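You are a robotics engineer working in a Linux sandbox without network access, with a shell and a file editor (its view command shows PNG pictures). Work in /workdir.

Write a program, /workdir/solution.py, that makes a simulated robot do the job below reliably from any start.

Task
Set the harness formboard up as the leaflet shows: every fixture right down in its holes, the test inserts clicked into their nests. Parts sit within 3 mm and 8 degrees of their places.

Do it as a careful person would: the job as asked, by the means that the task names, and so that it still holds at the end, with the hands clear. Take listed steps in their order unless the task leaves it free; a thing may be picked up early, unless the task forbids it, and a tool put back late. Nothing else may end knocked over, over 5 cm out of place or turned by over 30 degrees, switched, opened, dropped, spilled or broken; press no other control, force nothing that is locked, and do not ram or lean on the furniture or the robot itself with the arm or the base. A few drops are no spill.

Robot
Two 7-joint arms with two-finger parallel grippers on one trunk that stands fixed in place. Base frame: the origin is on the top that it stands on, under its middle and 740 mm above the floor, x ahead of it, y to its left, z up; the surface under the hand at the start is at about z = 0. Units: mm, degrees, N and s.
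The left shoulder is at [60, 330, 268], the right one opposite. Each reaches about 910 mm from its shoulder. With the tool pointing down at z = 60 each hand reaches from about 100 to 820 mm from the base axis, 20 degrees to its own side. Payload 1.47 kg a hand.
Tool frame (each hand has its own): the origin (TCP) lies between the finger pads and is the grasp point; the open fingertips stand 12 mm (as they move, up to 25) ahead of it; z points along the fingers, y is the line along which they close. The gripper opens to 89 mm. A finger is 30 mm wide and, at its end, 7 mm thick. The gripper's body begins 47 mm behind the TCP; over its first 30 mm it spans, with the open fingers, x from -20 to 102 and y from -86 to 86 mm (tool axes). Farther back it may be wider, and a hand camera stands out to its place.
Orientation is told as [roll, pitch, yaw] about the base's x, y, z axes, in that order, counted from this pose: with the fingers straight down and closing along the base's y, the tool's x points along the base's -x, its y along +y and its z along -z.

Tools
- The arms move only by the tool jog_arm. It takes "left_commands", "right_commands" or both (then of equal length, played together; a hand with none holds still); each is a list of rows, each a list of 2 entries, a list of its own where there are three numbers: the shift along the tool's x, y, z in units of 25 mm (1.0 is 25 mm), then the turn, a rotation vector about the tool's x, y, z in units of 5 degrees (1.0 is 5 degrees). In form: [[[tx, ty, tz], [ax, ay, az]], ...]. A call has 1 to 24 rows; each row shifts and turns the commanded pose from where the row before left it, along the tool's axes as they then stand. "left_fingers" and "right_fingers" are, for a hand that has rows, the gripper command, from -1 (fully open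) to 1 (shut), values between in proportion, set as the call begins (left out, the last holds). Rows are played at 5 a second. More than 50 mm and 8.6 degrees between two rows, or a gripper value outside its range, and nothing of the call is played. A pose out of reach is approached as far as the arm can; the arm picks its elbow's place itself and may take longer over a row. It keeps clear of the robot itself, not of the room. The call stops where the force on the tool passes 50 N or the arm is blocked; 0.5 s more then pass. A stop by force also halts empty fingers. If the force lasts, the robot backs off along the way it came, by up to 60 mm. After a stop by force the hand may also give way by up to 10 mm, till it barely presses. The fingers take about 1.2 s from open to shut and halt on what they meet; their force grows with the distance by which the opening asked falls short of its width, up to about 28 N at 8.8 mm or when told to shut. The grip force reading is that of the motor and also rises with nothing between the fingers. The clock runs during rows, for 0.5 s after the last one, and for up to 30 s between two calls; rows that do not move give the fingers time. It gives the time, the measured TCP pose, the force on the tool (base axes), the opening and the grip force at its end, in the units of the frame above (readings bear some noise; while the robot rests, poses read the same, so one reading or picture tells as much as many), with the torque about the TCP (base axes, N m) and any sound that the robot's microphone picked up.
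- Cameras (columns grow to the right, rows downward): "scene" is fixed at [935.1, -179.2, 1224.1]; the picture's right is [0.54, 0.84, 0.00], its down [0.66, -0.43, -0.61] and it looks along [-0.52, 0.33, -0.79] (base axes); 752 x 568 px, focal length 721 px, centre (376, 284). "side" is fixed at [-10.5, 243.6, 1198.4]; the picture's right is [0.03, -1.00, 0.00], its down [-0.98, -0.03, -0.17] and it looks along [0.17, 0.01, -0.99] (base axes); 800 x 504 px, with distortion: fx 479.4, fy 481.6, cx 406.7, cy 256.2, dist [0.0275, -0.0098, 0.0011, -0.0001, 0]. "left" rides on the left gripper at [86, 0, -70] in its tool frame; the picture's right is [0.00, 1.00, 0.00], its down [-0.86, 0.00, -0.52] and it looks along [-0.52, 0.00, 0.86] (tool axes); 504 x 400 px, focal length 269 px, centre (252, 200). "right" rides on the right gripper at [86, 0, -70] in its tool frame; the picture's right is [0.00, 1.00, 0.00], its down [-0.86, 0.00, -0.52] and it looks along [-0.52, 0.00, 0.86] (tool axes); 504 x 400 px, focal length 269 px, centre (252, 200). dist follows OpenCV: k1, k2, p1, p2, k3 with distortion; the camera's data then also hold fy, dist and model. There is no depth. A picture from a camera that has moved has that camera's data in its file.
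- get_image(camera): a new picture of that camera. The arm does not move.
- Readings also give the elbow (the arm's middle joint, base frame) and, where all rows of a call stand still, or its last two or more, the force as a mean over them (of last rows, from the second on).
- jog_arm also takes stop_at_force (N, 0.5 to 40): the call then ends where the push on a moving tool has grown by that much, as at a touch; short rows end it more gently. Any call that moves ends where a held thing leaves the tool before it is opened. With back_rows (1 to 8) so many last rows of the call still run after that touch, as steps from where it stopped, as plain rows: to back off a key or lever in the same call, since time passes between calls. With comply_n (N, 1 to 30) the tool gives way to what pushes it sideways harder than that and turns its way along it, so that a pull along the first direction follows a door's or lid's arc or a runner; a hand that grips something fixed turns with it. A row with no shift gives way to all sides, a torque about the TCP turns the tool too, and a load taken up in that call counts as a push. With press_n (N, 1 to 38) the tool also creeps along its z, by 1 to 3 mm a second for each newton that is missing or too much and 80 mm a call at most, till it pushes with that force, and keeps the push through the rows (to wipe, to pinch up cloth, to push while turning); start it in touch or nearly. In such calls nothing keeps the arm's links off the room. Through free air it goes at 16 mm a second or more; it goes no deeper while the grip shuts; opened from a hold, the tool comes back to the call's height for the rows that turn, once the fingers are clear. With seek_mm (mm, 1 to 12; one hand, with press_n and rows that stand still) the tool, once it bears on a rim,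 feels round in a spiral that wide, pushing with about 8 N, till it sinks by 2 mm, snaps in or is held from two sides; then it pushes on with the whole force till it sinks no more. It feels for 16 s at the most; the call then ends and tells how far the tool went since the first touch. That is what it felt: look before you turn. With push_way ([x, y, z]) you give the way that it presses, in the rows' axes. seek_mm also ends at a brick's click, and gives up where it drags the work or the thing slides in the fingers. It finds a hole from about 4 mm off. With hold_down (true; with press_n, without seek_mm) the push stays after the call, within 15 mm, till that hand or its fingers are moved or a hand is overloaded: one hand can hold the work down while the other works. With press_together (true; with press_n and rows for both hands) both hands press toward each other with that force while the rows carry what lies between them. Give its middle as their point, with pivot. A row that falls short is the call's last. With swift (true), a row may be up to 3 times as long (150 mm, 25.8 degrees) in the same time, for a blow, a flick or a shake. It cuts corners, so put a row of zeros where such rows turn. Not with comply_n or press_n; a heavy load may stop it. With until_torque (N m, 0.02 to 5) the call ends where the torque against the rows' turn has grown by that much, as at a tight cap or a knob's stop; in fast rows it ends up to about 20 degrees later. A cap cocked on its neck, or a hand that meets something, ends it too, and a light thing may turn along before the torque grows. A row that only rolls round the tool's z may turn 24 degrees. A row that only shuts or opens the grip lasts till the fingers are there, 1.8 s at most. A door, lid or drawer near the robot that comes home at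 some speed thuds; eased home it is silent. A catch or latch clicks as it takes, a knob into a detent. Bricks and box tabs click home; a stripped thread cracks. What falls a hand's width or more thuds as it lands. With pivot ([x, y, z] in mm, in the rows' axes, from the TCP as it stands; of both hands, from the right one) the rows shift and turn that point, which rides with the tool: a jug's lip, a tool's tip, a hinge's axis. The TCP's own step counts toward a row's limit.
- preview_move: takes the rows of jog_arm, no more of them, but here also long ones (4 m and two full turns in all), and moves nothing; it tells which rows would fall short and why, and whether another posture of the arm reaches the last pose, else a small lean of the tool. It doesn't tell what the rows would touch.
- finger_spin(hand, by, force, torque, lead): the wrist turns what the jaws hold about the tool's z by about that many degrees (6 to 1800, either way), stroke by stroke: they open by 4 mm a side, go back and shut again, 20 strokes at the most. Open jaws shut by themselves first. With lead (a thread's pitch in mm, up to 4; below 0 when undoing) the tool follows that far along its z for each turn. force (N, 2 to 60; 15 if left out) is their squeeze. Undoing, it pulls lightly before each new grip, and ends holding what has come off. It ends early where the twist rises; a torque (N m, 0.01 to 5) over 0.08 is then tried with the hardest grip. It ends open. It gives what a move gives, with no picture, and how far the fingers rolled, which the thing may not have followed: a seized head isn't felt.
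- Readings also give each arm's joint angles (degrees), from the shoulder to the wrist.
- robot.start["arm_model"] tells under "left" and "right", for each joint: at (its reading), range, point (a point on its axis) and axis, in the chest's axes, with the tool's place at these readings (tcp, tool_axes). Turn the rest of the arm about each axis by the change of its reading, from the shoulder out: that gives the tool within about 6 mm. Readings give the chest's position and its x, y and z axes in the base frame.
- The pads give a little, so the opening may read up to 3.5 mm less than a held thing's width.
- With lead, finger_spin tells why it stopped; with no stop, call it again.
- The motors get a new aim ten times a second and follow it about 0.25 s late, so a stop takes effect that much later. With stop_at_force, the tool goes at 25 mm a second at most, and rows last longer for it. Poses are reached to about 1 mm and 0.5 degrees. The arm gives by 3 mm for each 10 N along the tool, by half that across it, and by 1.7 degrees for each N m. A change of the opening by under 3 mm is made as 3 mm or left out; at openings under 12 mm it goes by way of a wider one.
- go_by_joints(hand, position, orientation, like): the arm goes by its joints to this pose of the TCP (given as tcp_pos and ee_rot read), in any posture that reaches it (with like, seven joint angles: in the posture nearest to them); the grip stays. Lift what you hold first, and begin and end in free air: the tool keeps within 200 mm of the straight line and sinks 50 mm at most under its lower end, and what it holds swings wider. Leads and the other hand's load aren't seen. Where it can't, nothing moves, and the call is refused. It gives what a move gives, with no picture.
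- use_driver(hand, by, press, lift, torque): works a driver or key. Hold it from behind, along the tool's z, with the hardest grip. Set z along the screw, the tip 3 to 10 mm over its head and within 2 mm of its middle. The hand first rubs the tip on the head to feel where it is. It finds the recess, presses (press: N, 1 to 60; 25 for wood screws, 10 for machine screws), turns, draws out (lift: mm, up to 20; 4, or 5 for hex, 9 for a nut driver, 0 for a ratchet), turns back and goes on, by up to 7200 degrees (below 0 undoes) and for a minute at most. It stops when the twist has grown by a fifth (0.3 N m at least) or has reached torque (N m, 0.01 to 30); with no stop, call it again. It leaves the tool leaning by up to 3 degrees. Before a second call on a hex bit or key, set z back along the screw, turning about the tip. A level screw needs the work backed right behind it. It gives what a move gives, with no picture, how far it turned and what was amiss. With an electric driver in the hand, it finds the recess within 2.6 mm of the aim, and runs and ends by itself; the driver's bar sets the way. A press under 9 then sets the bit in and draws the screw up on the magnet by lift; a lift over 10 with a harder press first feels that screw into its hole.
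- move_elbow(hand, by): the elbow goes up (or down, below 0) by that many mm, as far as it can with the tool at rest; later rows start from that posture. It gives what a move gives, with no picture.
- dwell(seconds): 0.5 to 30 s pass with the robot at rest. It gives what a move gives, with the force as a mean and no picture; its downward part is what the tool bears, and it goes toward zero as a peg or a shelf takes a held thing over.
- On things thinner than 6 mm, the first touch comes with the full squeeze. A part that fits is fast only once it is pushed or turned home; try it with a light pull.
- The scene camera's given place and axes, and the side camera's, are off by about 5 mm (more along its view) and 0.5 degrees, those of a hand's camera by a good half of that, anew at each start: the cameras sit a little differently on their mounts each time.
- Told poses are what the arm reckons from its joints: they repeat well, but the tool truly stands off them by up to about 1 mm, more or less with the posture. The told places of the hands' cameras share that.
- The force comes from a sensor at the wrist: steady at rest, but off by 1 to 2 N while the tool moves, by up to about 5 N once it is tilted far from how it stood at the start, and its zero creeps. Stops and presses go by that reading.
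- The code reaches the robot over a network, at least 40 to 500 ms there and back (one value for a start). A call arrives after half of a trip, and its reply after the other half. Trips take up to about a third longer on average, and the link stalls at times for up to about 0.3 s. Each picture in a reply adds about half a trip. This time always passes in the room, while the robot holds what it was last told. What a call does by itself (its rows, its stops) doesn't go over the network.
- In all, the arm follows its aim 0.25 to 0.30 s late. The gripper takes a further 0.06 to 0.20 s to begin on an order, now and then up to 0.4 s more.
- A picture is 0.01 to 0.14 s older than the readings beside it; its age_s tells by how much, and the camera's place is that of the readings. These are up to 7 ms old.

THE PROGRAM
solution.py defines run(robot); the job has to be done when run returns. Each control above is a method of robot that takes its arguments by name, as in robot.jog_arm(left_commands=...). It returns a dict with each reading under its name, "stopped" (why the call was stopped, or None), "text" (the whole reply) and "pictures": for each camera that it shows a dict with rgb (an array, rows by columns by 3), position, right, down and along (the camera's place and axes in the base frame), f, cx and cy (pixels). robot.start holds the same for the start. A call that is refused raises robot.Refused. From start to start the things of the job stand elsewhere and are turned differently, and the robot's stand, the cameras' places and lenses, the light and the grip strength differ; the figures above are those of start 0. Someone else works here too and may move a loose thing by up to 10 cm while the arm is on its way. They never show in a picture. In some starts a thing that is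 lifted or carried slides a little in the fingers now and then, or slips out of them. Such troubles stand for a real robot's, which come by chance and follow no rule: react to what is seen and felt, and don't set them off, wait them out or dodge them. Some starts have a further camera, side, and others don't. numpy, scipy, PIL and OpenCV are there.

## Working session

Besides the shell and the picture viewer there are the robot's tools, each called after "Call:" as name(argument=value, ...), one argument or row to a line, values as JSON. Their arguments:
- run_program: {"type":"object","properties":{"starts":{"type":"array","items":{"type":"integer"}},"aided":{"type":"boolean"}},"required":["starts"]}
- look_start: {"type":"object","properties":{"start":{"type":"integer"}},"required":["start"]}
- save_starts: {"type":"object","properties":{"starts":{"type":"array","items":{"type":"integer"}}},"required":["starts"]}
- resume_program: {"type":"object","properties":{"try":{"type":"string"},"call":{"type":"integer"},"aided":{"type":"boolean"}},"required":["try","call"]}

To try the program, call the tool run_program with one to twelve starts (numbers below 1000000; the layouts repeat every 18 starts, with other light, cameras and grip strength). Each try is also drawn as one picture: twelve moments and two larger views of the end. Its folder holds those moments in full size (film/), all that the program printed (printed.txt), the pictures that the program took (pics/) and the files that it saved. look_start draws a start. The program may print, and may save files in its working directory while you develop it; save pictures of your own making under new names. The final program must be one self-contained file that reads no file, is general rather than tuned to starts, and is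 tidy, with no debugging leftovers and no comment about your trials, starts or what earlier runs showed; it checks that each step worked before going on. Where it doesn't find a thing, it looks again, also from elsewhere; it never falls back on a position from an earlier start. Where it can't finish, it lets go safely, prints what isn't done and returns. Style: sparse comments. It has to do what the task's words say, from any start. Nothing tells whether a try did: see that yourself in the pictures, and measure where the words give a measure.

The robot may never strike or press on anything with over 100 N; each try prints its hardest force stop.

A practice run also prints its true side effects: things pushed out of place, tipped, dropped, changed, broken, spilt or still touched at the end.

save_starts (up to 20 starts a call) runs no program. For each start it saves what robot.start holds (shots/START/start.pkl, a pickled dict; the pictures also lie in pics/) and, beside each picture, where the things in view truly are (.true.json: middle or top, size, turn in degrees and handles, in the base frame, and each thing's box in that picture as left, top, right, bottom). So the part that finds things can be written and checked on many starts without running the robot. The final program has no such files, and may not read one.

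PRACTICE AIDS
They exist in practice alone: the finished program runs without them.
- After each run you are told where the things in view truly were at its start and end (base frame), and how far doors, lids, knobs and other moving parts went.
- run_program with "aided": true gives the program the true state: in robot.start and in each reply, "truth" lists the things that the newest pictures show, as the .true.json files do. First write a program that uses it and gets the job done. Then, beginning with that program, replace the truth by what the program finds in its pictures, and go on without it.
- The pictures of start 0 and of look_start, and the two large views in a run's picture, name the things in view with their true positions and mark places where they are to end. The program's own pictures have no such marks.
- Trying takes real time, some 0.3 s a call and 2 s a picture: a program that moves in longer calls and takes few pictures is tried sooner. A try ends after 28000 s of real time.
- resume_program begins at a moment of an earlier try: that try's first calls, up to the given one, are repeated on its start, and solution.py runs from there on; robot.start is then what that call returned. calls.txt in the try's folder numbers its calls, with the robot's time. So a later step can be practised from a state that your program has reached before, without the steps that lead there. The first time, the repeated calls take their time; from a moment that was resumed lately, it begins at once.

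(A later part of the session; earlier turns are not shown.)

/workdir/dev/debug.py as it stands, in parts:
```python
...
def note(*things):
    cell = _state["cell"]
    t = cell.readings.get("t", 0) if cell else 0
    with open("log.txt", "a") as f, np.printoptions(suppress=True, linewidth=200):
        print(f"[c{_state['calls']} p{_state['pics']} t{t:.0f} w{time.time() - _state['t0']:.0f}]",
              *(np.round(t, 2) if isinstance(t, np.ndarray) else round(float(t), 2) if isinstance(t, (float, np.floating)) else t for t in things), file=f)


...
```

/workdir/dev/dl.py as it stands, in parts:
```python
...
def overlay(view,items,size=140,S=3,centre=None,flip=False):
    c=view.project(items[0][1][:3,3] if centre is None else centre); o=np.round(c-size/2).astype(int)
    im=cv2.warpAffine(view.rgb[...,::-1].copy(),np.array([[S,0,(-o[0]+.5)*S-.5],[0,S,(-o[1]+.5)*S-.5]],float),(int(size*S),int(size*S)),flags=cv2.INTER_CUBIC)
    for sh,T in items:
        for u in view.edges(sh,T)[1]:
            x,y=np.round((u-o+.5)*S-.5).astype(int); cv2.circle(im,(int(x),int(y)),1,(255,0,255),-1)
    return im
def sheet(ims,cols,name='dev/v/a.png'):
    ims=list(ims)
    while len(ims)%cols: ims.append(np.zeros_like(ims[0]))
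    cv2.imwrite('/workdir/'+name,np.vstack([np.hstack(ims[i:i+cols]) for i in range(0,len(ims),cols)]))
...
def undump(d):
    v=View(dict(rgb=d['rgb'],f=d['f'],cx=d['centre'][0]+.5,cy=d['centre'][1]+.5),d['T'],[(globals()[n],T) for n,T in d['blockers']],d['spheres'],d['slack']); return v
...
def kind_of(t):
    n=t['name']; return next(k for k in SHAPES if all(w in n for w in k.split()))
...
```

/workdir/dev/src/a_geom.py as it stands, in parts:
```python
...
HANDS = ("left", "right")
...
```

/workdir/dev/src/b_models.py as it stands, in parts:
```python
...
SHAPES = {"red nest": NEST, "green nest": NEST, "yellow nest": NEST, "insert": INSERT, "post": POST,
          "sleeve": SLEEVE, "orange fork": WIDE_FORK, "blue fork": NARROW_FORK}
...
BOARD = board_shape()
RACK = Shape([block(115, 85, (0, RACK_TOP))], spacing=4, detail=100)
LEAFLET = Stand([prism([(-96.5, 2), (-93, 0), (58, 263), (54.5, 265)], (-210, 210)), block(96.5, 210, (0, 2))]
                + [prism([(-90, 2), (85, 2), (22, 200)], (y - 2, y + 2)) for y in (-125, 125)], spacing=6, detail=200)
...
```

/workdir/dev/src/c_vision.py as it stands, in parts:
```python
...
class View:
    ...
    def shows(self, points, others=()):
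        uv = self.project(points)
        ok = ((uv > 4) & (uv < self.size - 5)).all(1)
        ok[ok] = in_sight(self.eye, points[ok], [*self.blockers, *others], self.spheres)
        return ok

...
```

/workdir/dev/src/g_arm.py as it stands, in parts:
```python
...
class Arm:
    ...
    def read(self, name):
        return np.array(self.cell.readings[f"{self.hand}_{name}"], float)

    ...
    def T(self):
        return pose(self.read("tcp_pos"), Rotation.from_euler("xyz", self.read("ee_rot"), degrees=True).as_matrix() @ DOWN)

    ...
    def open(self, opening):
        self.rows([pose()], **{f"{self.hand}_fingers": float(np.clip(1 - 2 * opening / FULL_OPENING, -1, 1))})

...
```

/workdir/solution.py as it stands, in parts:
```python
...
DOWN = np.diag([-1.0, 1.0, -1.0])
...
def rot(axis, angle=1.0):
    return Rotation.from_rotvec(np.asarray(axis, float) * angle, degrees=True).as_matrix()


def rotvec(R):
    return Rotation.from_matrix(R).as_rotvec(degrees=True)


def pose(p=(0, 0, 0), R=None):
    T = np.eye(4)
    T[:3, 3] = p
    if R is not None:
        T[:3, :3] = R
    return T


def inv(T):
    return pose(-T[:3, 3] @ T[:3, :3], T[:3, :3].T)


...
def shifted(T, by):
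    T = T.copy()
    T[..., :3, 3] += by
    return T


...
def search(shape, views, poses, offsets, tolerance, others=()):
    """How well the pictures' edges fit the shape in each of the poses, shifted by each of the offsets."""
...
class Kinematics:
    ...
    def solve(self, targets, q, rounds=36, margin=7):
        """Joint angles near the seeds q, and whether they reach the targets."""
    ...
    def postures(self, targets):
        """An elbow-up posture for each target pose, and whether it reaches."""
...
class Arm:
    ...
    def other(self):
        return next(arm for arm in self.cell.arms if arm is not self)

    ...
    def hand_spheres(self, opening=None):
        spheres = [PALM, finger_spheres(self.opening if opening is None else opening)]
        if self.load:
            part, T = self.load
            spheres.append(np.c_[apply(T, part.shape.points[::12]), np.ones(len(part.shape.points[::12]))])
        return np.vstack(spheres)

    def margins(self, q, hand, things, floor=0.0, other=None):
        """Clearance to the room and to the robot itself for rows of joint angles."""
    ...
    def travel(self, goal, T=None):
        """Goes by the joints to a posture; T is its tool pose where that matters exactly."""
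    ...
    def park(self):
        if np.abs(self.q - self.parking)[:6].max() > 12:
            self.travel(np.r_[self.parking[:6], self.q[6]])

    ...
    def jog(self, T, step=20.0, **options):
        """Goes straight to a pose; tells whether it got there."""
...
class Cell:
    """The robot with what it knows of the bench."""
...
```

View /workdir/runs/015_start0/film.png

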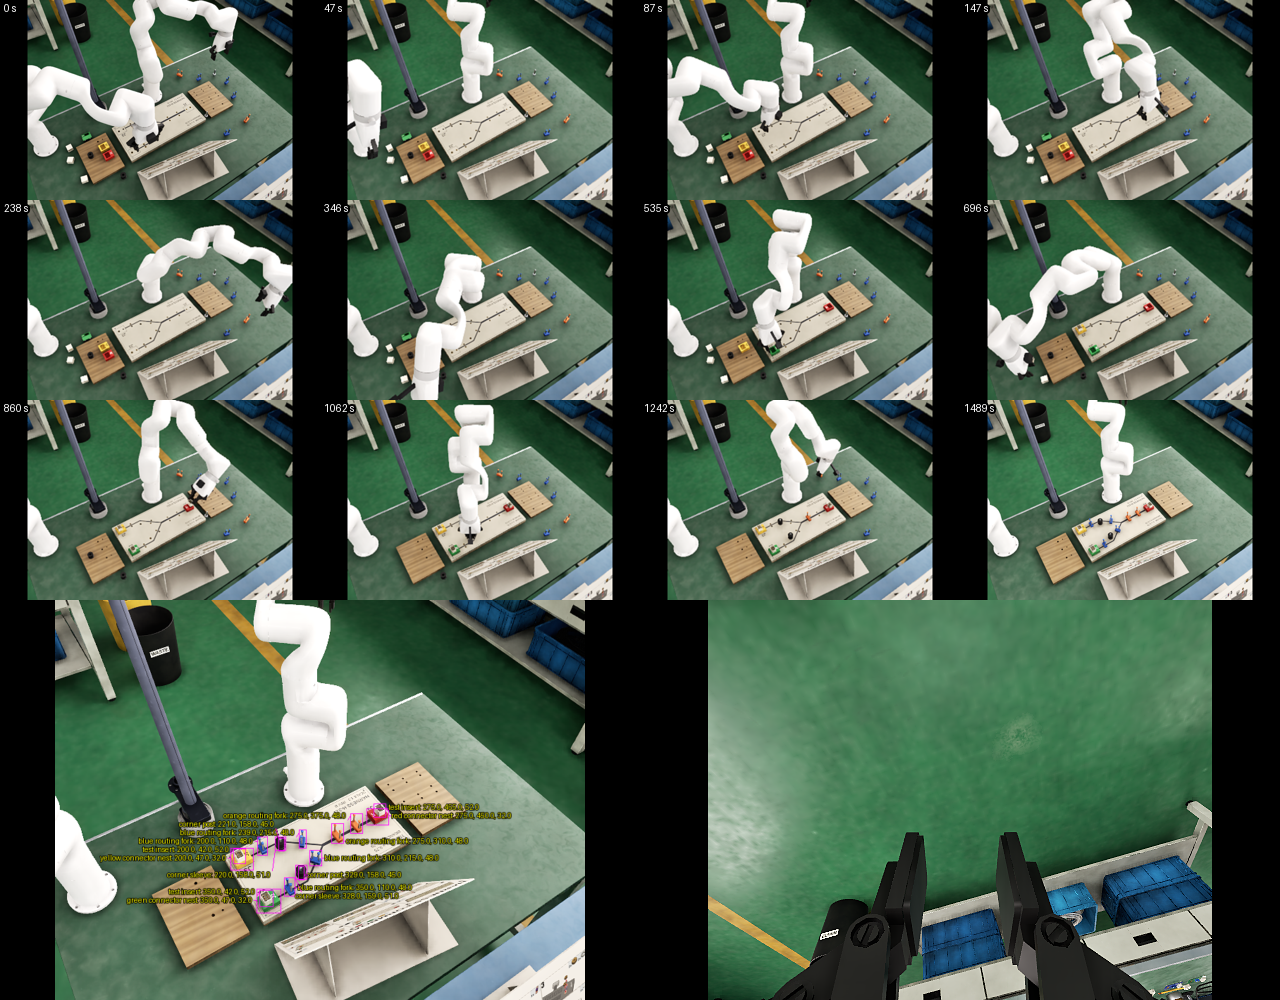

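```bash
cd /workdir && grep -v "   board \|stopped in row" runs/015_start2/log.txt | cut -c1-170 | awk 'NR<=175'
```

```text
[c24 p3 t52 w37] furniture [326.02 102.27  -0.  ] 0.86 [642.6   77.16  -0.  ] 0.85
[c42 p9 t88 w63]   mount [ 2.66 -2.58  0.98] [324.66 100.4    0.57] [ 0.03 -0.01  0.21] 6
[c68 p15 t143 w103]   mount [ 1.25  1.35 -6.08] [324.57 100.15   0.88] [-0.    0.01 -0.04] 6
[c111 p26 t240 w174] inspect orange fork [185.15 362.67  43.37] -> [189.81 358.34  32.37] 0.64 2
[c117 p28 t251 w183] inspect orange fork [405.8  565.77  31.74] -> [405.91 566.33  32.18] 0.59 2
[c124 p30 t268 w198] inspect yellow nest [ 294.6  -224.71   20.18] -> [ 294.73 -224.69   20.94] 0.69 2
[c124 p30 t268 w200] inspect red nest [ 348.73 -225.     20.44] -> [ 348.54 -224.82   20.63] 0.66 2
[c128 p31 t282 w211] inspect green nest [ 186.03 -283.78   15.23] -> [ 186.36 -283.76   15.5 ] 0.81 2
[c128 p31 t282 w220] inspect blue fork [396.81 619.98  32.41] -> [396.96 620.17  32.54] 0.63 2
[c133 p32 t303 w233] inspect blue fork [151.55 458.89  32.99] -> [151.16 459.3   32.46] 0.58 2
[c139 p34 t316 w243] inspect blue fork [577.16 433.16  23.45] -> [569.3  437.77  32.51] 0.6 2
[c143 p35 t324 w249] inspect blue fork [458.42 424.43  32.22] -> [458.82 424.78  32.41] 0.57 2
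[c156 p37 t362 w281] inspect insert [ 408.71 -390.16   13.11] -> [ 408.04 -388.93   12.06] 0.76 2
[c162 p39 t373 w288] mouth [np.float64(0.22), np.float64(0.05), np.float64(0.05), np.float64(0.05)]
[c162 p39 t373 w289] inspect insert [ 331.85 -298.96   28.04] -> [ 332.04 -299.24   28.08] 0.75 3
[c165 p40 t380 w294] mouth [np.float64(0.28), np.float64(0.04), np.float64(0.06), None]
[c168 p41 t385 w298] inspect insert [ 256.97 -391.     13.41] -> [ 258.42 -391.19   13.28] 0.83 2
[c171 p42 t390 w301] mouth [np.float64(0.57), None, np.float64(0.06), np.float64(0.05)]
[c180 p44 t412 w321] inspect post [  5.78 354.38  11.33] -> [  1.34 348.42   6.23] 0.87 2
[c180 p44 t412 w321] inspect post [417.69 367.04  30.48] -> [417.92 367.33  30.42] 0.56 2
[c180 p44 t412 w329] inspect sleeve [ 350.35 -403.09   15.23] -> [ 350.36 -403.09   15.22] 0.72 3
[c188 p46 t437 w344] inspect sleeve [ 471.6  -183.71   14.08] -> [ 471.67 -183.43   13.52] 0.32 2
[c243 p58 t558 w435] inspect sleeve [-10.47 -49.96  12.49] -> [  2.19 -38.22  15.31] 0.34 3
[c243 p58 t558 w437] plan red nest [ 349.02 -224.76   20.07] slot 0 cost 0.8
[c254 p59 t588 w454] pick red nest right 48 tilt 0 seen [ 0.95  0.4  -0.03] 0.2 0.82 0.93
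[c259 p59 t599 w460]   grasp True [0.32 0.14 0.77] 48.0
[c266 p60 t614 w474]   load [-0.57 -0.28  0.55] [-0.02 -0.05 -0.02] 0.78
[c269 p60 t620 w479]   lower [ 0.28 -0.13 14.71] True height 1.1 rise 0.5 [0.4 0.4 0.2]
[c271 p61 t621 w481]   load [-0.19 -0.02  0.17] [-0.04 -0.12 -0.08] 0.83
[c271 p61 t621 w481]   in [ 0.51 -0.09  0.75] 0.5
[c277 p62 t631 w488]   seating red nest [ 0.26 -0.01 -1.45] 0.6 0.87
[c277 p62 t631 w488] plan green nest [ 186.36 -283.76   15.5 ] slot 1 cost 2.3
[c289 p63 t660 w505] pick green nest left 48 tilt 10 seen [ 0.16 -0.5   0.17] 0.4 0.78 0.9
[c293 p63 t670 w511]   grasp True [ 0.09 -0.56  0.38] 48.0
[c299 p64 t681 w522]   load [-0.57 -0.33  0.07] [ 0.39 -0.23  0.46] 0.65
[c301 p64 t686 w526]   lower [ 0.07  0.18 14.59] False height 2.8 rise 0.5 [ 0.8 -0.7 -0.9]
[c303 p65 t688 w529]   load [ 0.66 -0.05  0.18] [ 0.33  1.15 -0.29] 0.59
[c303 p65 t688 w529]   in [2.13 0.65 3.45] 1.7
[c309 p66 t697 w535]   seating green nest [-0.69 -0.57 -1.  ] 0.6 0.8
[c309 p66 t697 w536] plan yellow nest [ 294.83 -224.75   20.15] slot 2 cost 0.8
[c314 p67 t705 w541] pick yellow nest left 40 tilt 0 seen [-0.15 -0.11  0.13] 0.1 0.76 0.74
[c318 p67 t714 w547]   grasp True [0.3  0.25 0.14] 40.1
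[c324 p68 t725 w560]   load [-0.69 -0.04  0.87] [-0.23  0.2   0.08] 0.71
[c326 p68 t730 w565]   lower [ 0.29  0.31 14.63] True height 0.7 rise 0.5 [-0.4 -0.5 -0.4]
[c328 p69 t731 w567]   load [ 0.59 -0.   -0.29] [0.06 0.62 0.25] 0.75
[c328 p69 t731 w567]   in [ 0.51 -0.49  1.11] 0.9
[c334 p70 t740 w574]   seating yellow nest [-0.23  0.01 -0.91] 1.9 0.65
[c334 p70 t740 w576] plan insert [ 408.41 -389.32   11.44] slot 5 cost 3.1
[c343 p71 t765 w591] pick insert right 28 tilt 45 seen [0.09 0.05 0.28] 0.3 0.77 0.98
[c347 p71 t775 w597]   grasp True [-0.32 -0.12 -0.23] 28.1
[c354 p72 t788 w610]   load [ 0.07 -0.28  2.97] [ 0.29 15.   -0.29] 0.66
[c356 p72 t793 w614] TROUBLE the insert can't be put there as it is held
[c361 p73 t804 w625]   load [ 0.25 -0.01 -0.12] [-0.02 -1.2   0.37] 0.83
[c363 p73 t809 w629]   down [ 0.75 -0.69  1.1 ] [ 0.4 -0.3  0.9]
[c374 p75 t827 w642] inspect insert [130.76 129.69  12.47] -> [132.38 127.9   12.63] 0.86 2
[c377 p76 t832 w646] mouth [np.float64(0.34), np.float64(0.04), None, np.float64(0.05)]
[c377 p76 t832 w647] plan insert [132.68 127.67  11.49] slot 5 cost 3.1
[c382 p77 t842 w654] pick insert right 28 tilt 45 seen [-0.28 -0.15  0.23] 0.4 0.83 0.98
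[c389 p77 t856 w662]   grasp True [ 0.21  0.14 -0.24] 28.1
[c396 p78 t869 w673]   load [-0.79 -0.35  0.45] [-0.36 -2.28  0.23] 0.72
[c398 p78 t873 w676]   lower [ 0.07  0.15 12.9 ] False height 10.9 rise 2.0 [ 0.3 -0.5 -0.3]
[c399 p78 t891 w698]   seek [-1.53  0.05  1.  ] None
[c401 p79 t892 w700]   load [ 0.16 -0.09  0.29] [-0.01  0.75 -0.03] 0.79
[c401 p79 t892 w700]   in [-0.99 -0.66  1.15] 1.5
[c406 p80 t900 w706]   seating insert [-0.76  0.07 -0.28] 8.2 0.88
[c409 p81 t905 w710]   seating insert [-0.69  0.19  0.9 ] 2.1 0.73
[c417 p82 t918 w722]    * jog_arm stopped: None heard: snap
[c417 p82 t921 w722]   press 20 1.3 [ 1.38  1.54 -0.18] [-4.  -5.9 21.9] snap
[c420 p82 t926 w727] plan insert [ 332.37 -298.94   27.43] slot 4 cost 3.1
[c425 p83 t933 w732] pick insert right 28 tilt 45 seen [ 0.39 -0.38  0.21] 1.0 0.88 0.97
[c430 p83 t943 w737]   grasp True [-0.21 -0.13 -0.38] 28.1
[c437 p84 t957 w749]   load [-0.88 -0.39  0.22] [-0.55 -1.38  0.38] 0.63
[c442 p84 t965 w756]   lower [ 0.11  0.36 13.74] True height 2.0 rise 2.0 [ 0.3 -0.1  0.3]
[c444 p85 t966 w758]   load [0.29 0.01 0.46] [ 0.29 -0.15 -0.28] 0.75
[c444 p85 t966 w758]   in [ 0.1  -0.22  1.56] 0.6
[c450 p86 t975 w764]   seating insert [-0.38  0.5   1.45] 1.0 0.83
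[c454 p87 t982 w769]   seating insert [-0.24  0.49  1.47] 1.7 0.71
[c462 p88 t995 w781]    * jog_arm stopped: None heard: snap
[c462 p88 t997 w781]   press 20 1.4 [3.42 1.8  0.1 ] [-3.1 -1.9 19.1] snap
[c465 p88 t1002 w786] plan insert [ 258.17 -391.5    11.52] slot 3 cost inf
[c465 p88 t1002 w790] station [ 535.   -259.72   11.3 ] [1. 0. 0.] 4.5
[c469 p89 t1015 w797] pick insert right 28 tilt 15 seen [0.85 0.15 0.47] 0.2 0.84 0.87
[c474 p89 t1026 w803]   grasp True [0.14 0.24 0.39] 28.1
[c480 p90 t1038 w814]   load [-0.49 -0.13  0.42] [0.62 0.55 0.23] 0.75
[c482 p90 t1043 w818]   down [-0.44  0.06  0.96] [ 0.5 -0.1  0.2]
[c492 p92 t1060 w829] inspect insert [ 534.68 -259.6    12.23] -> [ 533.84 -259.22   12.48] 0.87 2
[c492 p92 t1060 w829] mouth [np.float64(0.4), np.float64(0.02), None, None]
[c492 p92 t1060 w829] plan insert [ 533.83 -259.32   11.4 ] slot 3 cost 3.1
[c505 p93 t1088 w845] pick insert left 28 tilt 45 seen [-0.5  -0.06  0.23] 0.5 0.7 0.98
[c509 p93 t1099 w851]   grasp True [ 0.09  0.44 -0.15] 28.1
[c515 p94 t1111 w861]   load [-1.55 -0.04  5.5 ] [-0.31  9.12  0.34] 0.55
[c522 p95 t1125 w871]   load [ 0.46 -0.02 -0.32] [-0.06  0.24  0.2 ] 0.7
[c527 p95 t1132 w877]   lower [ 0.26  0.11 14.03] False height 9.9 rise 2.0 [ 0.1 -0.1  0.1]
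[c530 p96 t1139 w884]   load [-0.03  0.04  0.14] [ 0.15  0.17 -0.01] 0.69
[c530 p96 t1139 w884]   in [-0.62 -1.91  1.58] 0.2
[c536 p97 t1148 w890]   seating insert [-0.51  0.4   0.65] 3.6 0.64
[c540 p98 t1155 w894]   seating insert [-0.41  0.35  0.67] 3.5 0.58
[c548 p99 t1171 w905]   press 20 0.4 [ 2.48 -0.43  0.02] [-5.9  1.9 19.3] 
[c549 p99 t1171 w908]    * jog_arm stopped: None heard: snap
[c549 p99 t1174 w908]   press 30 0.4 [ 1.48 -0.23 -0.98] [-13.4  -0.3  29.5] snap
[c552 p99 t1179 w918] plan post [417.63 367.46  29.14] slot 7 cost 0.7
[c557 p100 t1194 w927] pick post left 10 tilt 0 seen [ 0.08 -0.13  0.06] 0.4 0.59 0.4
[c561 p100 t1203 w932]   grasp True [ 0.42 -0.89  0.49] 9.6
[c567 p101 t1214 w942]   load [-0.42  0.26 -0.26] [ 0.37 -0.19 -0.  ] 0.49
[c569 p101 t1219 w946]   lower [ 0.14  0.35 15.1 ] True height 0.2 rise 0.5 [-1.1 -0.6  0.5]
[c571 p102 t1220 w948]   load [-0.07  0.17 -0.02] [-0.48 -0.37 -0.02] 0.56
[c571 p102 t1220 w948]   in [0.23 0.62 0.22] 0.5
[c577 p103 t1229 w954]   seating post [ 0.03 -0.24 -0.06] 1.1 0.6
[c577 p103 t1229 w957] plan post [  1.34 348.42   6.23] slot 6 cost inf
[c577 p103 t1229 w958] TROUBLE no way was found to move the post
[c577 p103 t1229 w960] plan post [  1.34 348.42   6.23] slot 6 cost inf
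[c577 p103 t1229 w961] TROUBLE no way was found to move the post
[c577 p103 t1229 w963] plan post [  1.34 348.42   6.23] slot 6 cost inf
[c577 p103 t1229 w964] TROUBLE no way was found to move the post
[c577 p103 t1229 w966] plan post [  1.34 348.42   6.23] slot 6 cost inf
[c577 p103 t1229 w967] TROUBLE no way was found to move the post
[c577 p103 t1229 w969] plan post [  1.34 348.42   6.23] slot 6 cost inf
[c577 p103 t1229 w970] TROUBLE no way was found to move the post
[c577 p103 t1229 w973] plan post [  1.34 348.42   6.23] slot 6 cost inf
[c577 p103 t1229 w974] TROUBLE no way was found to move the post
[c577 p103 t1229 w976] plan post [  1.34 348.42   6.23] slot 6 cost inf
[c577 p103 t1229 w977] TROUBLE no way was found to move the post
[c577 p103 t1229 w979] plan post [  1.34 348.42   6.23] slot 6 cost inf
[c577 p103 t1229 w980] TROUBLE no way was found to move the post
[c577 p103 t1229 w982] plan post [  1.34 348.42   6.23] slot 6 cost inf
[c577 p103 t1229 w983] TROUBLE no way was found to move the post
[c577 p103 t1229 w985] plan post [  1.34 348.42   6.23] slot 6 cost inf
[c577 p103 t1229 w986] TROUBLE no way was found to move the post
[c577 p103 t1229 w998] plan sleeve [ 350.38 -402.63   13.57] slot 9 cost 1.1
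[c586 p104 t1279 w1027] pick sleeve right 26.8 tilt 0 seen [-0.46  0.6   0.2 ] 0.5 0.62 0.62
[c591 p104 t1290 w1034]   grasp True [-0.29 -0.1   0.16] 26.4
[c598 p105 t1304 w1047]   load [ 0.96 -0.24 -0.77] [-0.15 -0.75  0.07] 0.6
[c601 p105 t1313 w1055]   lower [-0.19  0.28 38.82] True height 0.9 rise 0.5 [0.4 0.1 1.3]
[c603 p106 t1315 w1058]   load [ 0.41  0.14 -0.26] [0.8  0.04 0.09] 0.57
[c603 p106 t1315 w1058]   in [ 0.68 -0.81  1.17] 0.7
[c609 p107 t1323 w1064]   seating sleeve [ 0.59 -0.58  1.28] 0.3 0.74
[c609 p107 t1323 w1066] plan orange fork [405.81 566.43  31.68] slot 11 cost 1.2
[c618 p108 t1348 w1081] pick orange fork left 16 tilt 0 seen [ 0.26 -0.42  0.17] 0.5 0.57 0.96
[c622 p108 t1358 w1087]   grasp True [ 0.39 -0.16  0.66] 16.1
[c628 p109 t1370 w1100]   load [-0.21  0.14  0.04] [0.27 0.41 0.06] 0.54
[c633 p109 t1378 w1107]   lower [-0.75 -0.04 14.09] True height 0.8 rise 0.5 [-0.1 -0.4  0.3]
[c635 p110 t1380 w1109]   load [-0.72 -0.04  0.62] [-0.01 -0.04  0.2 ] 0.54
[c635 p110 t1380 w1109]   in [ 0.01 -0.33  0.28] 0.4
[c641 p111 t1388 w1115]   seating orange fork [ 0.52 -0.21 -0.92] 0.6 0.53
[c641 p111 t1388 w1116] plan orange fork [189.55 358.5   31.7 ] slot 10 cost 2.4
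[c653 p112 t1415 w1132] pick orange fork right 16 tilt 15 seen [0.02 0.8  0.06] 0.3 0.68 0.69
[c657 p112 t1424 w1137]   grasp True [-0.02 -0.04  0.86] 16.1
[c659 p112 t1429 w1140] TROUBLE the orange fork did not come up
[c660 p112 t1430 w1143] plan orange fork [189.55 358.5   31.7 ] slot 10 cost 2.4
[c661 p112 t1430 w1145]    * jog_arm stopped: None heard: thud
[c664 p113 t1436 w1147] pick orange fork right 16 tilt 15 seen [ 0.99  0.61 -0.03] 0.2 0.0 0.0
[c664 p113 t1436 w1147] TROUBLE the orange fork is no longer where it was
[c686 p118 t1478 w1177] inspect orange fork [257.86 356.72  19.42] -> [259.46 355.55  20.55] 0.62 3
[c686 p118 t1478 w1177] plan orange fork [259.18 355.3   19.38] slot 10 cost inf
[c686 p118 t1478 w1177] TROUBLE no way was found to move the orange fork
[c693 p119 t1497 w1189]   load [ 0.24 -0.04  0.18] [-0.02  2.34 -0.  ] 0.03
[c697 p120 t1506 w1195]   load [-0.02 -0.   -0.04] [-0.   -0.12  0.  ] 0.0
[c701 p121 t1514 w1200]   load [-0.06  0.07 -0.15] [ 0.07 -1.21 -0.  ] 0.01
[c703 p121 t1518 w1203]    REFUSED go_by_joints it found no way there; nothing moved
[c703 p121 t1518 w1203] plan orange fork [259.18 355.3   19.38] slot 10 cost inf
[c703 p121 t1518 w1203] TROUBLE no way was found to move the orange fork
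[c709 p122 t1532 w1212]   load [ 0.32 -0.09  0.17] [-0.08  2.05  0.02] 0.04
[c713 p123 t1540 w1216]   load [-0.  0. -0.] [ 0. -0. -0.] 0.0
[c717 p124 t1547 w1221]   load [-0.06  0.16 -0.14] [ 0.08 -1.28 -0.08] 0.01
[c719 p124 t1551 w1224]    REFUSED go_by_joints it found no way there; nothing moved
[c719 p124 t1551 w1224] plan orange fork [259.18 355.3   19.38] slot 10 cost inf
[c719 p124 t1551 w1224] TROUBLE no way was found to move the orange fork
[c725 p125 t1562 w1231]   load [ -3.65  -0.65 -15.02] [ 0.01 25.91 -1.05] 0.03
[c729 p126 t1572 w1237]   load [-0.05 -0.   -0.09] [-0.   -0.1   0.01] 0.0
[c733 p127 t1580 w1242]   load [-0.02  0.02 -0.09] [-0.01 -0.97 -0.05] 0.01
[c735 p127 t1584 w1244]    REFUSED go_by_joints it found no way there; nothing moved
[c735 p127 t1584 w1245] plan orange fork [259.18 355.3   19.38] slot 10 cost inf
[c735 p127 t1584 w1245] TROUBLE no way was found to move the orange fork
[c741 p128 t1598 w1253]   load [ -3.46  -0.56 -15.35] [ 0.13 25.89 -1.3 ] 0.04
[c745 p129 t1606 w1258]   load [-0.01 -0.   -0.02] [ 0.   -0.06  0.  ] 0.0
```

```bash
cd /workdir && ls runs/015_start2 runs/015_start2/pics | head -30; sed -n 650,666p runs/015_start2/calls.txt | cut -c1-400; grep -n "c65[5-9] \|c66[01] " runs/015_start2/log.txt | cut -c1-250
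```

```text
runs/015_start2:
calls.txt
film
film.png
log.txt
pics
printed.txt
solution.py
views.pkl

runs/015_start2/pics:
000_left.json
000_left.png
000_right.json
000_right.png
000_scene.json
000_scene.png
000_side.json
000_side.png
012_scene.json
012_scene.png
020_left.json
020_left.png
032_right.json
032_right.png
036_right.json
036_right.png
040_right.json
040_right.png
044_right.json
650 1411.6 s go_by_joints
651 1413.4 s go_by_joints
652 1414.8 s dwell
653 1415.3 s get_image
654 1419.3 s jog_arm
655 1420.8 s jog_arm
656 1422.7 s jog_arm
657 1424.5 s jog_arm
658 1426.5 s jog_arm
659 1428.6 s jog_arm
660 1429.8 s jog_arm
661 1433.0 s jog_arm
662 1434.3 s go_by_joints
663 1435.7 s dwell
664 1436.1 s get_image
665 1438.1 s jog_arm
666 1439.3 s jog_arm
190:[c657 p112 t1424 w1137]   grasp True [-0.02 -0.04  0.86] 16.1
191:[c659 p112 t1429 w1140] TROUBLE the orange fork did not come up
192:[c660 p112 t1430 w1143] plan orange fork [189.55 358.5   31.7 ] slot 10 cost 2.4
193:[c661 p112 t1430 w1145]    * jog_arm stopped: None heard: thud
```

```bash
cd /workdir && cat >> dev/dl.py <<'E'
def records(run):
    """(record, View) for each hand picture of a run folder."""
    out=[]; f=open(f'/workdir/runs/{run}/views.pkl','rb')
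    while True:
        try: r=pickle.load(f)
        except EOFError: break
        fs=glob.glob(f"/workdir/runs/{run}/pics/{r['call']:03d}_{r['hand']}.png")
        r['rgb']=cv2.imread(fs[0])[...,::-1].copy() if fs else None
        r['view']=undump(r) if fs else None
        out.append(r)
    return out
def rec_things(r,but=None):
    th=[(BOARD,r['board']),*((RACK,T) for T in r['racks']),(LEAFLET,r['leaflet'])]
    return th+[(SHAPES[k],T) for k,T,s,f in r['parts'] if but is None or np.linalg.norm(T[:3,3]-but)>12]
E
python - <<'E'
exec(open('dev/dl.py').read())
R=records('015_start2')
print(len(R),sum(r['view'] is not None for r in R),[r['call'] for r in R[:5]])
ims=[]
for p in ([268,356,21],[1,348,6],[472,-183,13]):
    p=np.array(p,float)
    c=[r for r in R[:58] if r['view'] is not None and r['view'].shows(p[None]+[0,0,10],rec_things(r,p)[:4] if r['board'] is not None else ())[0]]
    c.sort(key=lambda r:np.linalg.norm(r['view'].eye-p))
    print([(r['n'],round(np.linalg.norm(r['view'].eye-p))) for r in c[:6]])
    for r in c[:4]: ims.append(overlay(r['view'],[],size=100,S=3,centre=p))
sheet(ims,4)
E
```

```text
169 18 [15, 24, 27, 30, 33]
[(32, 337), (43, 472), (18, 486)]
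[]
[]
```

View /workdir/dev/v/a.png

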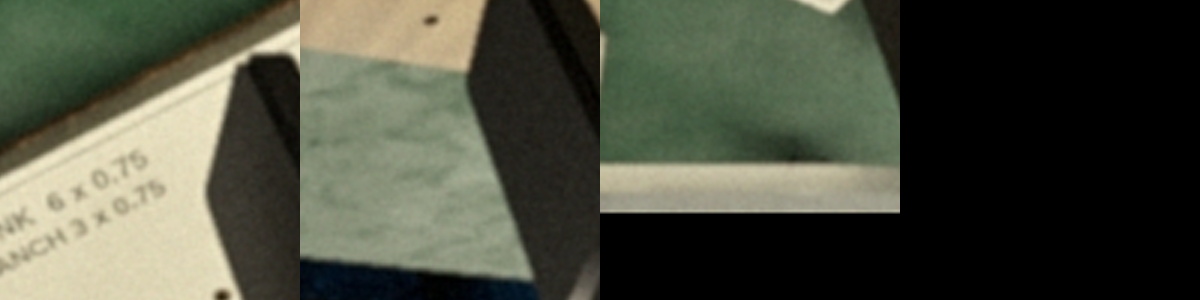

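```bash
cd /workdir && python - <<'E'
s=open('dev/dl.py').read()
s=s.replace("""        fs=glob.glob(f"/workdir/runs/{run}/pics/{r['call']:03d}_{r['hand']}.png")
""","""        fs=files[len(out):len(out)+1]; assert not fs or r['hand'] in fs[0]
""").replace("""    out=[]; f=open(f'/workdir/runs/{run}/views.pkl','rb')
""","""    out=[]; f=open(f'/workdir/runs/{run}/views.pkl','rb')
    files=sorted((x for h in HANDS for x in glob.glob(f'/workdir/runs/{run}/pics/*_{h}.png') if '/000_' not in x),key=lambda x:int(x.split('/')[-1].split('_')[0]))
""")
open('dev/dl.py','w').write(s)
E
python - <<'E'
exec(open('dev/dl.py').read())
R=records('015_start2')
print(len(R),sum(r['view'] is not None for r in R),[r['call'] for r in R[:5]])
ims=[]
for p in ([268,356,21],[1,348,6],[472,-183,13]):
    p=np.array(p,float)
    c=[r for r in R[:58] if r['view'] is not None and r['view'].shows(p[None]+[0,0,10],rec_things(r,p)[:4] if r['board'] is not None else ())[0]]
    c.sort(key=lambda r:np.linalg.norm(r['view'].eye-p))
    print([(r['n'],round(np.linalg.norm(r['view'].eye-p))) for r in c[:6]])
    for r in (c*4)[:4]: ims.append(overlay(r['view'],[],size=100,S=3,centre=p))
sheet(ims,4)
E
```

```text
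169 169 [15, 24, 27, 30, 33]
[(11, 185), (25, 201), (26, 210), (13, 295), (32, 337), (12, 386)]
[]
[(45, 220), (46, 222), (53, 311), (4, 312), (37, 353), (47, 365)]
```

View /workdir/dev/v/a.png

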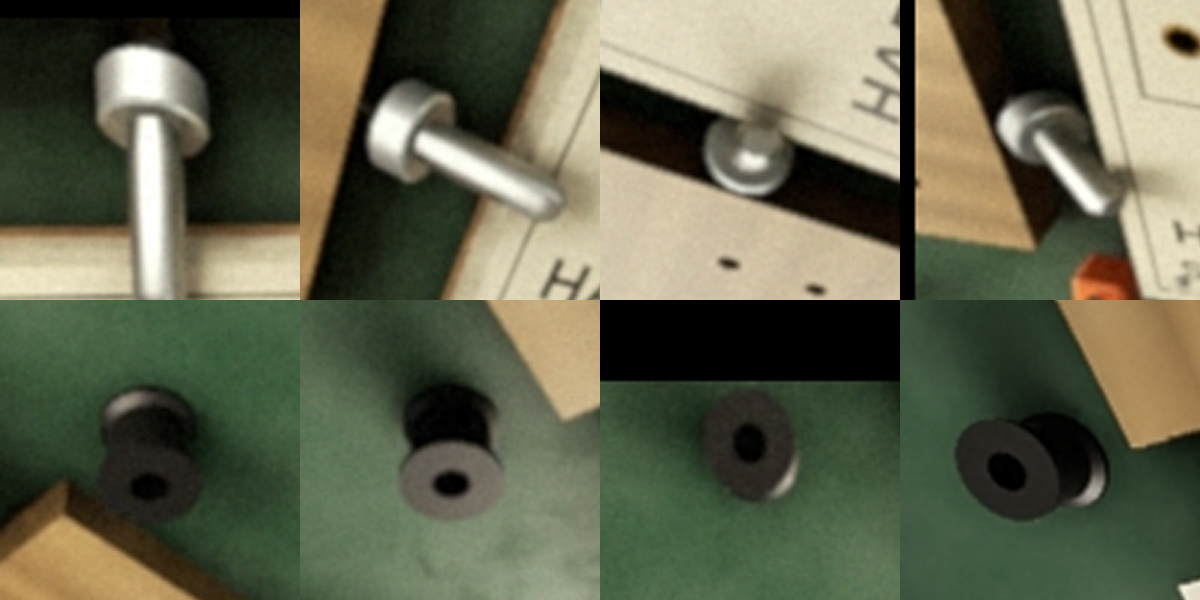

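```bash
cd /workdir && python - <<'E'
exec(open('dev/dl.py').read())
for n in range(18):
    seen={}
    for f in glob.glob(f'shots/{n}/pics/*.true.json'):
        d=json.load(open(f)); d=d if isinstance(d,list) else d.get('things',d)
        for t in d:
            m=t.get('middle') or t.get('top')
            seen[(t['name'],tuple(np.round(m).astype(int)))]=t
    if n==0: print(list(seen.values())[0])
    out=[]; b=[t for t in seen.values() if 'board' in t['name']]
    for (name,m),t in seen.items():
        try: k=kind_of(t)
        except StopIteration: continue
        r=min(np.hypot(m[0]-60,m[1]-s*330) for s in (1,-1)); rm=np.hypot(m[0],m[1])
        std={'orange fork':(32,31,35,36),'blue fork':(32,31,35,36),'post':(29,33),'sleeve':(13,29),'insert':(11,27,15,31,14,30)}.get(k,(20,15))
        flag=('near' if r<170 or rm<150 else '')+(' odd' if m[2] not in std else '')
        if flag: out.append(f"{k}{tuple(int(x) for x in m)}{flag} r{r:.0f}/{rm:.0f}")
    print(n,len(seen),'; '.join(out))
E
```

```text
AttributeError: 'NoneType' object has no attribute 'rint'

The above exception was the direct cause of the following exception:

Traceback (most recent call last):
  File "<stdin>", line 8, in <module>
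TypeError: loop of ufunc does not support argument 0 of type NoneType which has no callable rint method
```

```bash
cd /workdir && python - <<'E'
exec(open('dev/dl.py').read())
for n in range(18):
    seen={}
    for f in glob.glob(f'shots/{n}/pics/*.true.json'):
        d=json.load(open(f)); d=d if isinstance(d,list) else d.get('things',d)
        for t in d:
            m=t.get('middle')
            if m is not None: seen[(t['name'],tuple(np.round(m).astype(int)))]=t
    out=[]; c=0
    for (name,m),t in seen.items():
        try: k=kind_of(t)
        except StopIteration: continue
        c+=1
        r=min(np.hypot(m[0]-60,m[1]-s*330) for s in (1,-1)); rm=np.hypot(m[0],m[1])
        std={'orange fork':(32,31,35,36),'blue fork':(32,31,35,36),'post':(29,33),'sleeve':(13,29),'insert':(11,27,15,31,14,30)}.get(k,(20,15))
        flag=('near' if r<170 or rm<150 else '')+(' odd' if m[2] not in std else '')
        if flag: out.append(f"{k}{tuple(int(x) for x in m)}{flag} r{r:.0f}/{rm:.0f}")
    print(n,c,'; '.join(out))
E
```

```text
0 0 
1 0 
2 0 
3 0 
4 0 
5 0 
6 0 
7 0 
8 0 
9 0 
10 0 
11 0 
12 0 
13 0 
14 0 
15 0 
16 0 
17 0 
```

```bash
cd /workdir && head -c 700 shots/0/pics/000_scene.true.json; echo; cat /tmp/lst.py | head -20
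```

```text
{"time_s": 0.0, "things": [{"name": "orange routing fork", "centre": [17.0, 569.0, 32.0], "size": [16.0, 38.0, 63.0], "yaw": 115.0, "tilt": 0, "foot_top_z": [0.0, 63.0], "box": [423, 196, 440, 221]}, {"name": "orange routing fork", "centre": [513.0, 686.0, 32.0], "size": [16.0, 38.0, 63.0], "yaw": 14.0, "tilt": 0, "foot_top_z": [0.0, 63.0], "box": [613, 323, 633, 351]}, {"name": "blue routing fork", "centre": [345.0, 742.0, 32.0], "size": [16.0, 30.0, 63.0], "yaw": 178.0, "tilt": 0, "foot_top_z": [0.0, 63.0], "box": [576, 259, 594, 282]}, {"name": "blue routing fork", "centre": [522.0, 528.0, 32.0], "size": [16.0, 30.0, 63.0], "yaw": 164.0, "tilt": 0, "foot_top_z": [0.0, 63.0], "box": [556, 
import json,glob,pickle
for s in range(18):
    th={}
    for f in glob.glob(f'shots/{s}/pics/*.true.json'):
        for t in json.load(open(f))['things']:
            th[(t['name'],tuple(t['centre']))]=t
    st=pickle.load(open(f'shots/{s}/start.pkl','rb'))
    print('== start',s,len(th),st['left_tcp_pos'],st['right_tcp_pos'],st['chest position'],[ (c,p['rgb'].shape[:2],p['position'].round().tolist(),p['f']) for c,p in st['pictures'].items()])
    for k in sorted(th):
        t=th[k]; print('  ',t['name'],t['centre'],t['size'],'yaw',t['yaw'],'tilt',t['tilt'],t['foot_top_z'], {a:b for a,b in t.items() if a not in ('name','centre','size','yaw','tilt','foot_top_z','box')} or '')
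```

```bash
cd /workdir && python - <<'E'
exec(open('dev/dl.py').read())
for n in range(18):
    seen={}
    for f in glob.glob(f'shots/{n}/pics/*.true.json'):
        for t in json.load(open(f))['things']: seen[(t['name'],tuple(int(x) for x in t['centre']))]=t
    out=[]; c=0
    for (name,m),t in seen.items():
        try: k=kind_of(t)
        except StopIteration: continue
        c+=1
        r=min(np.hypot(m[0]-60,m[1]-s*330) for s in (1,-1)); rm=np.hypot(m[0],m[1])
        std={'orange fork':(32,31,35,36),'blue fork':(32,31,35,36),'post':(29,33),'sleeve':(13,29),'insert':(11,27,15,31,14,30)}.get(k,(20,15))
        flag=('N' if r<170 or rm<150 else '')+('O' if m[2] not in std or (t['tilt']>5 and k not in('insert',) and 'nest' not in k) else '')
        if flag: out.append(f"{k}{m}{flag} t{t['tilt']}"+(f" r{r:.0f}/{rm:.0f}" if 'N' in flag else ''))
    print(n,c,'; '.join(out))
E
```

```text
0 16 insert(143, -229, 11)N t90 r131/270
1 16 orange fork(124, 399, 32)N t0 r94/418; blue fork(49, 418, 32)N t0 r89/421; blue fork(379, 361, 8)O t90; blue fork(95, 207, 32)N t0 r128/228; post(163, 547, 9)O t98; green nest(24, -133, 16)NO t0 r200/135; insert(188, -294, 11)N t90 r133/349
2 16 orange fork(190, 359, 32)N t0 r133/406; blue fork(151, 459, 32)N t0 r158/483; post(268, 356, 21)O t50; green nest(187, -284, 15)N t35 r135/340
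3 16 orange fork(163, 734, 8)O t90
4 16 orange fork(113, 165, 8)O t90; blue fork(66, 224, 32)N t0 r106/234; blue fork(32, -127, 32)N t0 r205/131; green nest(57, -480, 16)NO t0 r150/483
5 15 orange fork(22, -180, 32)N t0 r155/181; blue fork(49, -77, 32)N t0 r253/91; blue fork(56, 213, 32)N t0 r117/220; sleeve(193, -732, 13)O t90; post(60, 108, 29)N t0 r222/124
6 16 blue fork(273, 394, 8)O t90; post(496, 283, 9)O t98; post(101, 214, 29)N t0 r123/237; red nest(447, -362, 17)O t11; yellow nest(309, -369, 19)O t6
7 16 orange fork(432, 296, 8)O t90; orange fork(27, 141, 32)N t0 r192/144; blue fork(76, -11, 32)N t0 r319/77; post(46, 218, 29)N t0 r113/223; post(106, 413, 29)N t0 r95/426; green nest(190, -375, 20)N t0 r138/420
8 16 blue fork(162, 396, 32)N t0 r121/428; sleeve(156, -220, 13)N t0 r146/270; insert(183, -291, 11)N t90 r129/344
9 16 blue fork(129, 76, 32)N t0 r263/150; sleeve(157, -468, 13)N t0 r169/494
10 16 orange fork(434, 160, 8)O t90; blue fork(267, 4, 21)O t52; blue fork(3, 145, 32)N t0 r194/145; post(343, 6, 21)O t50; post(5, -95, 29)N t0 r241/95
11 16 orange fork(178, 454, 8)O t90
12 16 orange fork(241, 404, 21)O t53; orange fork(178, 517, 8)O t90; blue fork(492, 578, 8)O t90; post(403, 406, 21)O t50
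13 16 orange fork(91, 53, 32)N t0 r279/105; blue fork(389, 303, 8)O t90; blue fork(77, 155, 8)O t90; post(154, 161, 9)O t98; sleeve(163, -442, 13)N t0 r152/471; green nest(176, -561, 16)O t0
14 16 orange fork(100, -33, 32)N t0 r300/105; blue fork(493, 215, 8)O t90; sleeve(190, -387, 13)N t0 r142/431
15 16 
16 16 blue fork(474, 325, 8)O t90; blue fork(156, 195, 32)N t0 r166/250; blue fork(104, 436, 32)N t0 r115/448
17 16 blue fork(80, 435, 32)N t0 r107/442; sleeve(463, -310, 13)O t90; green nest(148, -167, 16)O t0; yellow nest(288, -164, 16)O t20
```

```bash
cd /workdir && cp solution.py dev/last_full.py && cat > /tmp/probe.py <<'E'

def run(robot):
    cell = Cell(robot)
    for arm in cell.arms:
        arm.jog(shifted(arm.T, Z * max(0, 380 - arm.T[2, 3])), 30)
    for arm in sorted(cell.arms, key=lambda arm: -arm.kin.side * arm.T[1, 3]):
        arm.park()
    cell.headroom = 110.0
    L, Rr = cell.arms
    shown = 0
    cases = []
    # arm, obstacle centre, bearing from obstacle (deg), tool heading (deg, where the fingers point), tilt, flip
    for b in (60, 0, -60):
        for tilt, head in ((40, 180), (60, 180), (45, 120), (30, 180)):
            cases.append((L, (60, 330), b, b + head, tilt))
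    for b in (0, 50):
        for tilt, head in ((0, 180), (30, 180), (55, 180)):
            cases.append((L, (0, 0), b, b + head, tilt))
    for b in (-90, -30, 20, 60):
        for tilt, head in ((0, 180), (30, 180), (55, 180), (45, 240)):
            cases.append((Rr, (60, 330), b, b + head, tilt))
    for arm, c, b, head, tilt in cases:
        arm.other.park()
        arm.open(28)
        out = rot(Z, b) @ X
        for flip in (0, 180):
            R = rot(Z, head) @ rot(Y, -tilt) @ DOWN @ rot(Z, flip)
            way = np.array([pose(np.r_[c, 35] + out * r, R) for r in np.arange(190, 40, -7.0)])
            top = shifted(way[0], Z * 110)
            q, ok = arm.kin.postures(top[None])
            if not ok[0]:
                note(arm.hand, c, b, head - b, tilt, flip, "no ik"); continue
            own = arm.margins(q, arm.hand_spheres(), [])[1][0]
            if own < 25:
                note(arm.hand, c, b, head - b, tilt, flip, "top tight", own); continue
            try:
                arm.travel(q[0], top)
            except Trouble as t:
                note(arm.hand, c, b, head - b, tilt, flip, "travel", own, str(t)[:80]); continue
            poses = [top] + list(way)
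            rows = [inv(a) @ b_ for a, b_ in zip(poses, poses[1:])]
            rows = [[(row[:3, 3] / 25).tolist(), (rotvec(row[:3, :3]) / 5).tolist()] for row in rows]
            reply = robot.preview_move(**{f"{arm.hand}_commands": rows})
            if shown < 2:
                shown += 1; note({k: v for k, v in reply.items() if k != "pictures"})
            qs, cur = [], q
            for T in way:
                cur, ok = arm.kin.solve(T[None], cur); qs.append((cur[0], ok[0]))
            owns = arm.margins(np.array([a for a, _ in qs]), arm.hand_spheres(), [])[1]
            import re
            m = re.search(r"row (\d+)", reply["text"])
            k = int(m.group(1)) - 1 if m else None
            note(arm.hand, c, b, head - b, tilt, flip, "first short", k, "r", None if k is None else 190 - 7 * k,
                 "own", None if k is None else owns[max(k - 1, 0):k + 1].round(0), "ik", None if k is None else qs[k][1], reply["text"][-150:].replace("\n", " "))
E
cat dev/src/[a-y]_*.py dev/debug.py /tmp/probe.py > solution.py; python -c "import solution"
```

```text
(no output)
```

Call:
run_program(
  starts=[15],
)

```text
start 15: the program ran to its end; ended at 257 s after 160 calls; force stops 0; side effects: none; picture: runs/016_start15/film.png
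truly, at the start (base frame, mm): orange routing fork middle [119.0, 637.0, 32.0], turned 149.0 degrees; orange routing fork middle [351.0, 559.0, 32.0], turned -56.0 degrees; blue routing fork middle [115.0, 775.0, 32.0], turned -12.0 degrees; blue routing fork middle [477.0, 775.0, 32.0], turned 130.0 degrees; blue routing fork middle [179.0, 558.0, 32.0], turned -1.0 degrees; blue routing fork middle [464.0, 823.0, 32.0], turned 105.0 degrees; corner post middle [563.0, 516.0, 29.0], turned 147.0 degrees; corner sleeve middle [422.0, -52.0, 29.0], turned 149.0 degrees; corner post middle [514.0, 509.0, 29.0], turned -51.0 degrees; corner sleeve middle [219.0, -193.0, 13.0], turned 68.0 degrees; red connector nest middle [411.0, 32.0, 15.0], turned 178.0 degrees; green connector nest middle [240.0, -25.0, 20.0], turned -90.0 degrees; yellow connector nest middle [295.0, -25.0, 20.0], turned -90.0 degrees; test insert middle [439.0, -145.0, 27.0], turned -32.0 degrees; test insert middle [347.0, -30.0, 27.0], turned 92.0 degrees; test insert middle [324.0, -91.0, 27.0], turned 156.0 degrees
truly, at the end (base frame, mm): orange routing fork middle [119.0, 637.0, 32.0], turned 149.0 degrees; orange routing fork middle [351.0, 559.0, 32.0], turned -56.0 degrees; blue routing fork middle [115.0, 775.0, 32.0], turned -12.0 degrees; blue routing fork middle [477.0, 775.0, 32.0], turned 130.0 degrees; blue routing fork middle [179.0, 558.0, 32.0], turned -1.0 degrees; blue routing fork middle [464.0, 823.0, 32.0], turned 105.0 degrees; corner post middle [563.0, 516.0, 29.0], turned 147.0 degrees; corner sleeve middle [422.0, -52.0, 29.0], turned 149.0 degrees; corner post middle [514.0, 509.0, 29.0], turned -51.0 degrees; corner sleeve middle [219.0, -193.0, 13.0],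 turned 68.0 degrees; red connector nest middle [411.0, 32.0, 15.0], turned 178.0 degrees; green connector nest middle [240.0, -25.0, 20.0], turned -90.0 degrees; yellow connector nest middle [295.0, -25.0, 20.0], turned -90.0 degrees; test insert middle [439.0, -145.0, 27.0], turned -32.0 degrees; test insert middle [347.0, -30.0, 27.0], turned 92.0 degrees; test insert middle [324.0, -91.0, 27.0], turned 156.0 degrees
```

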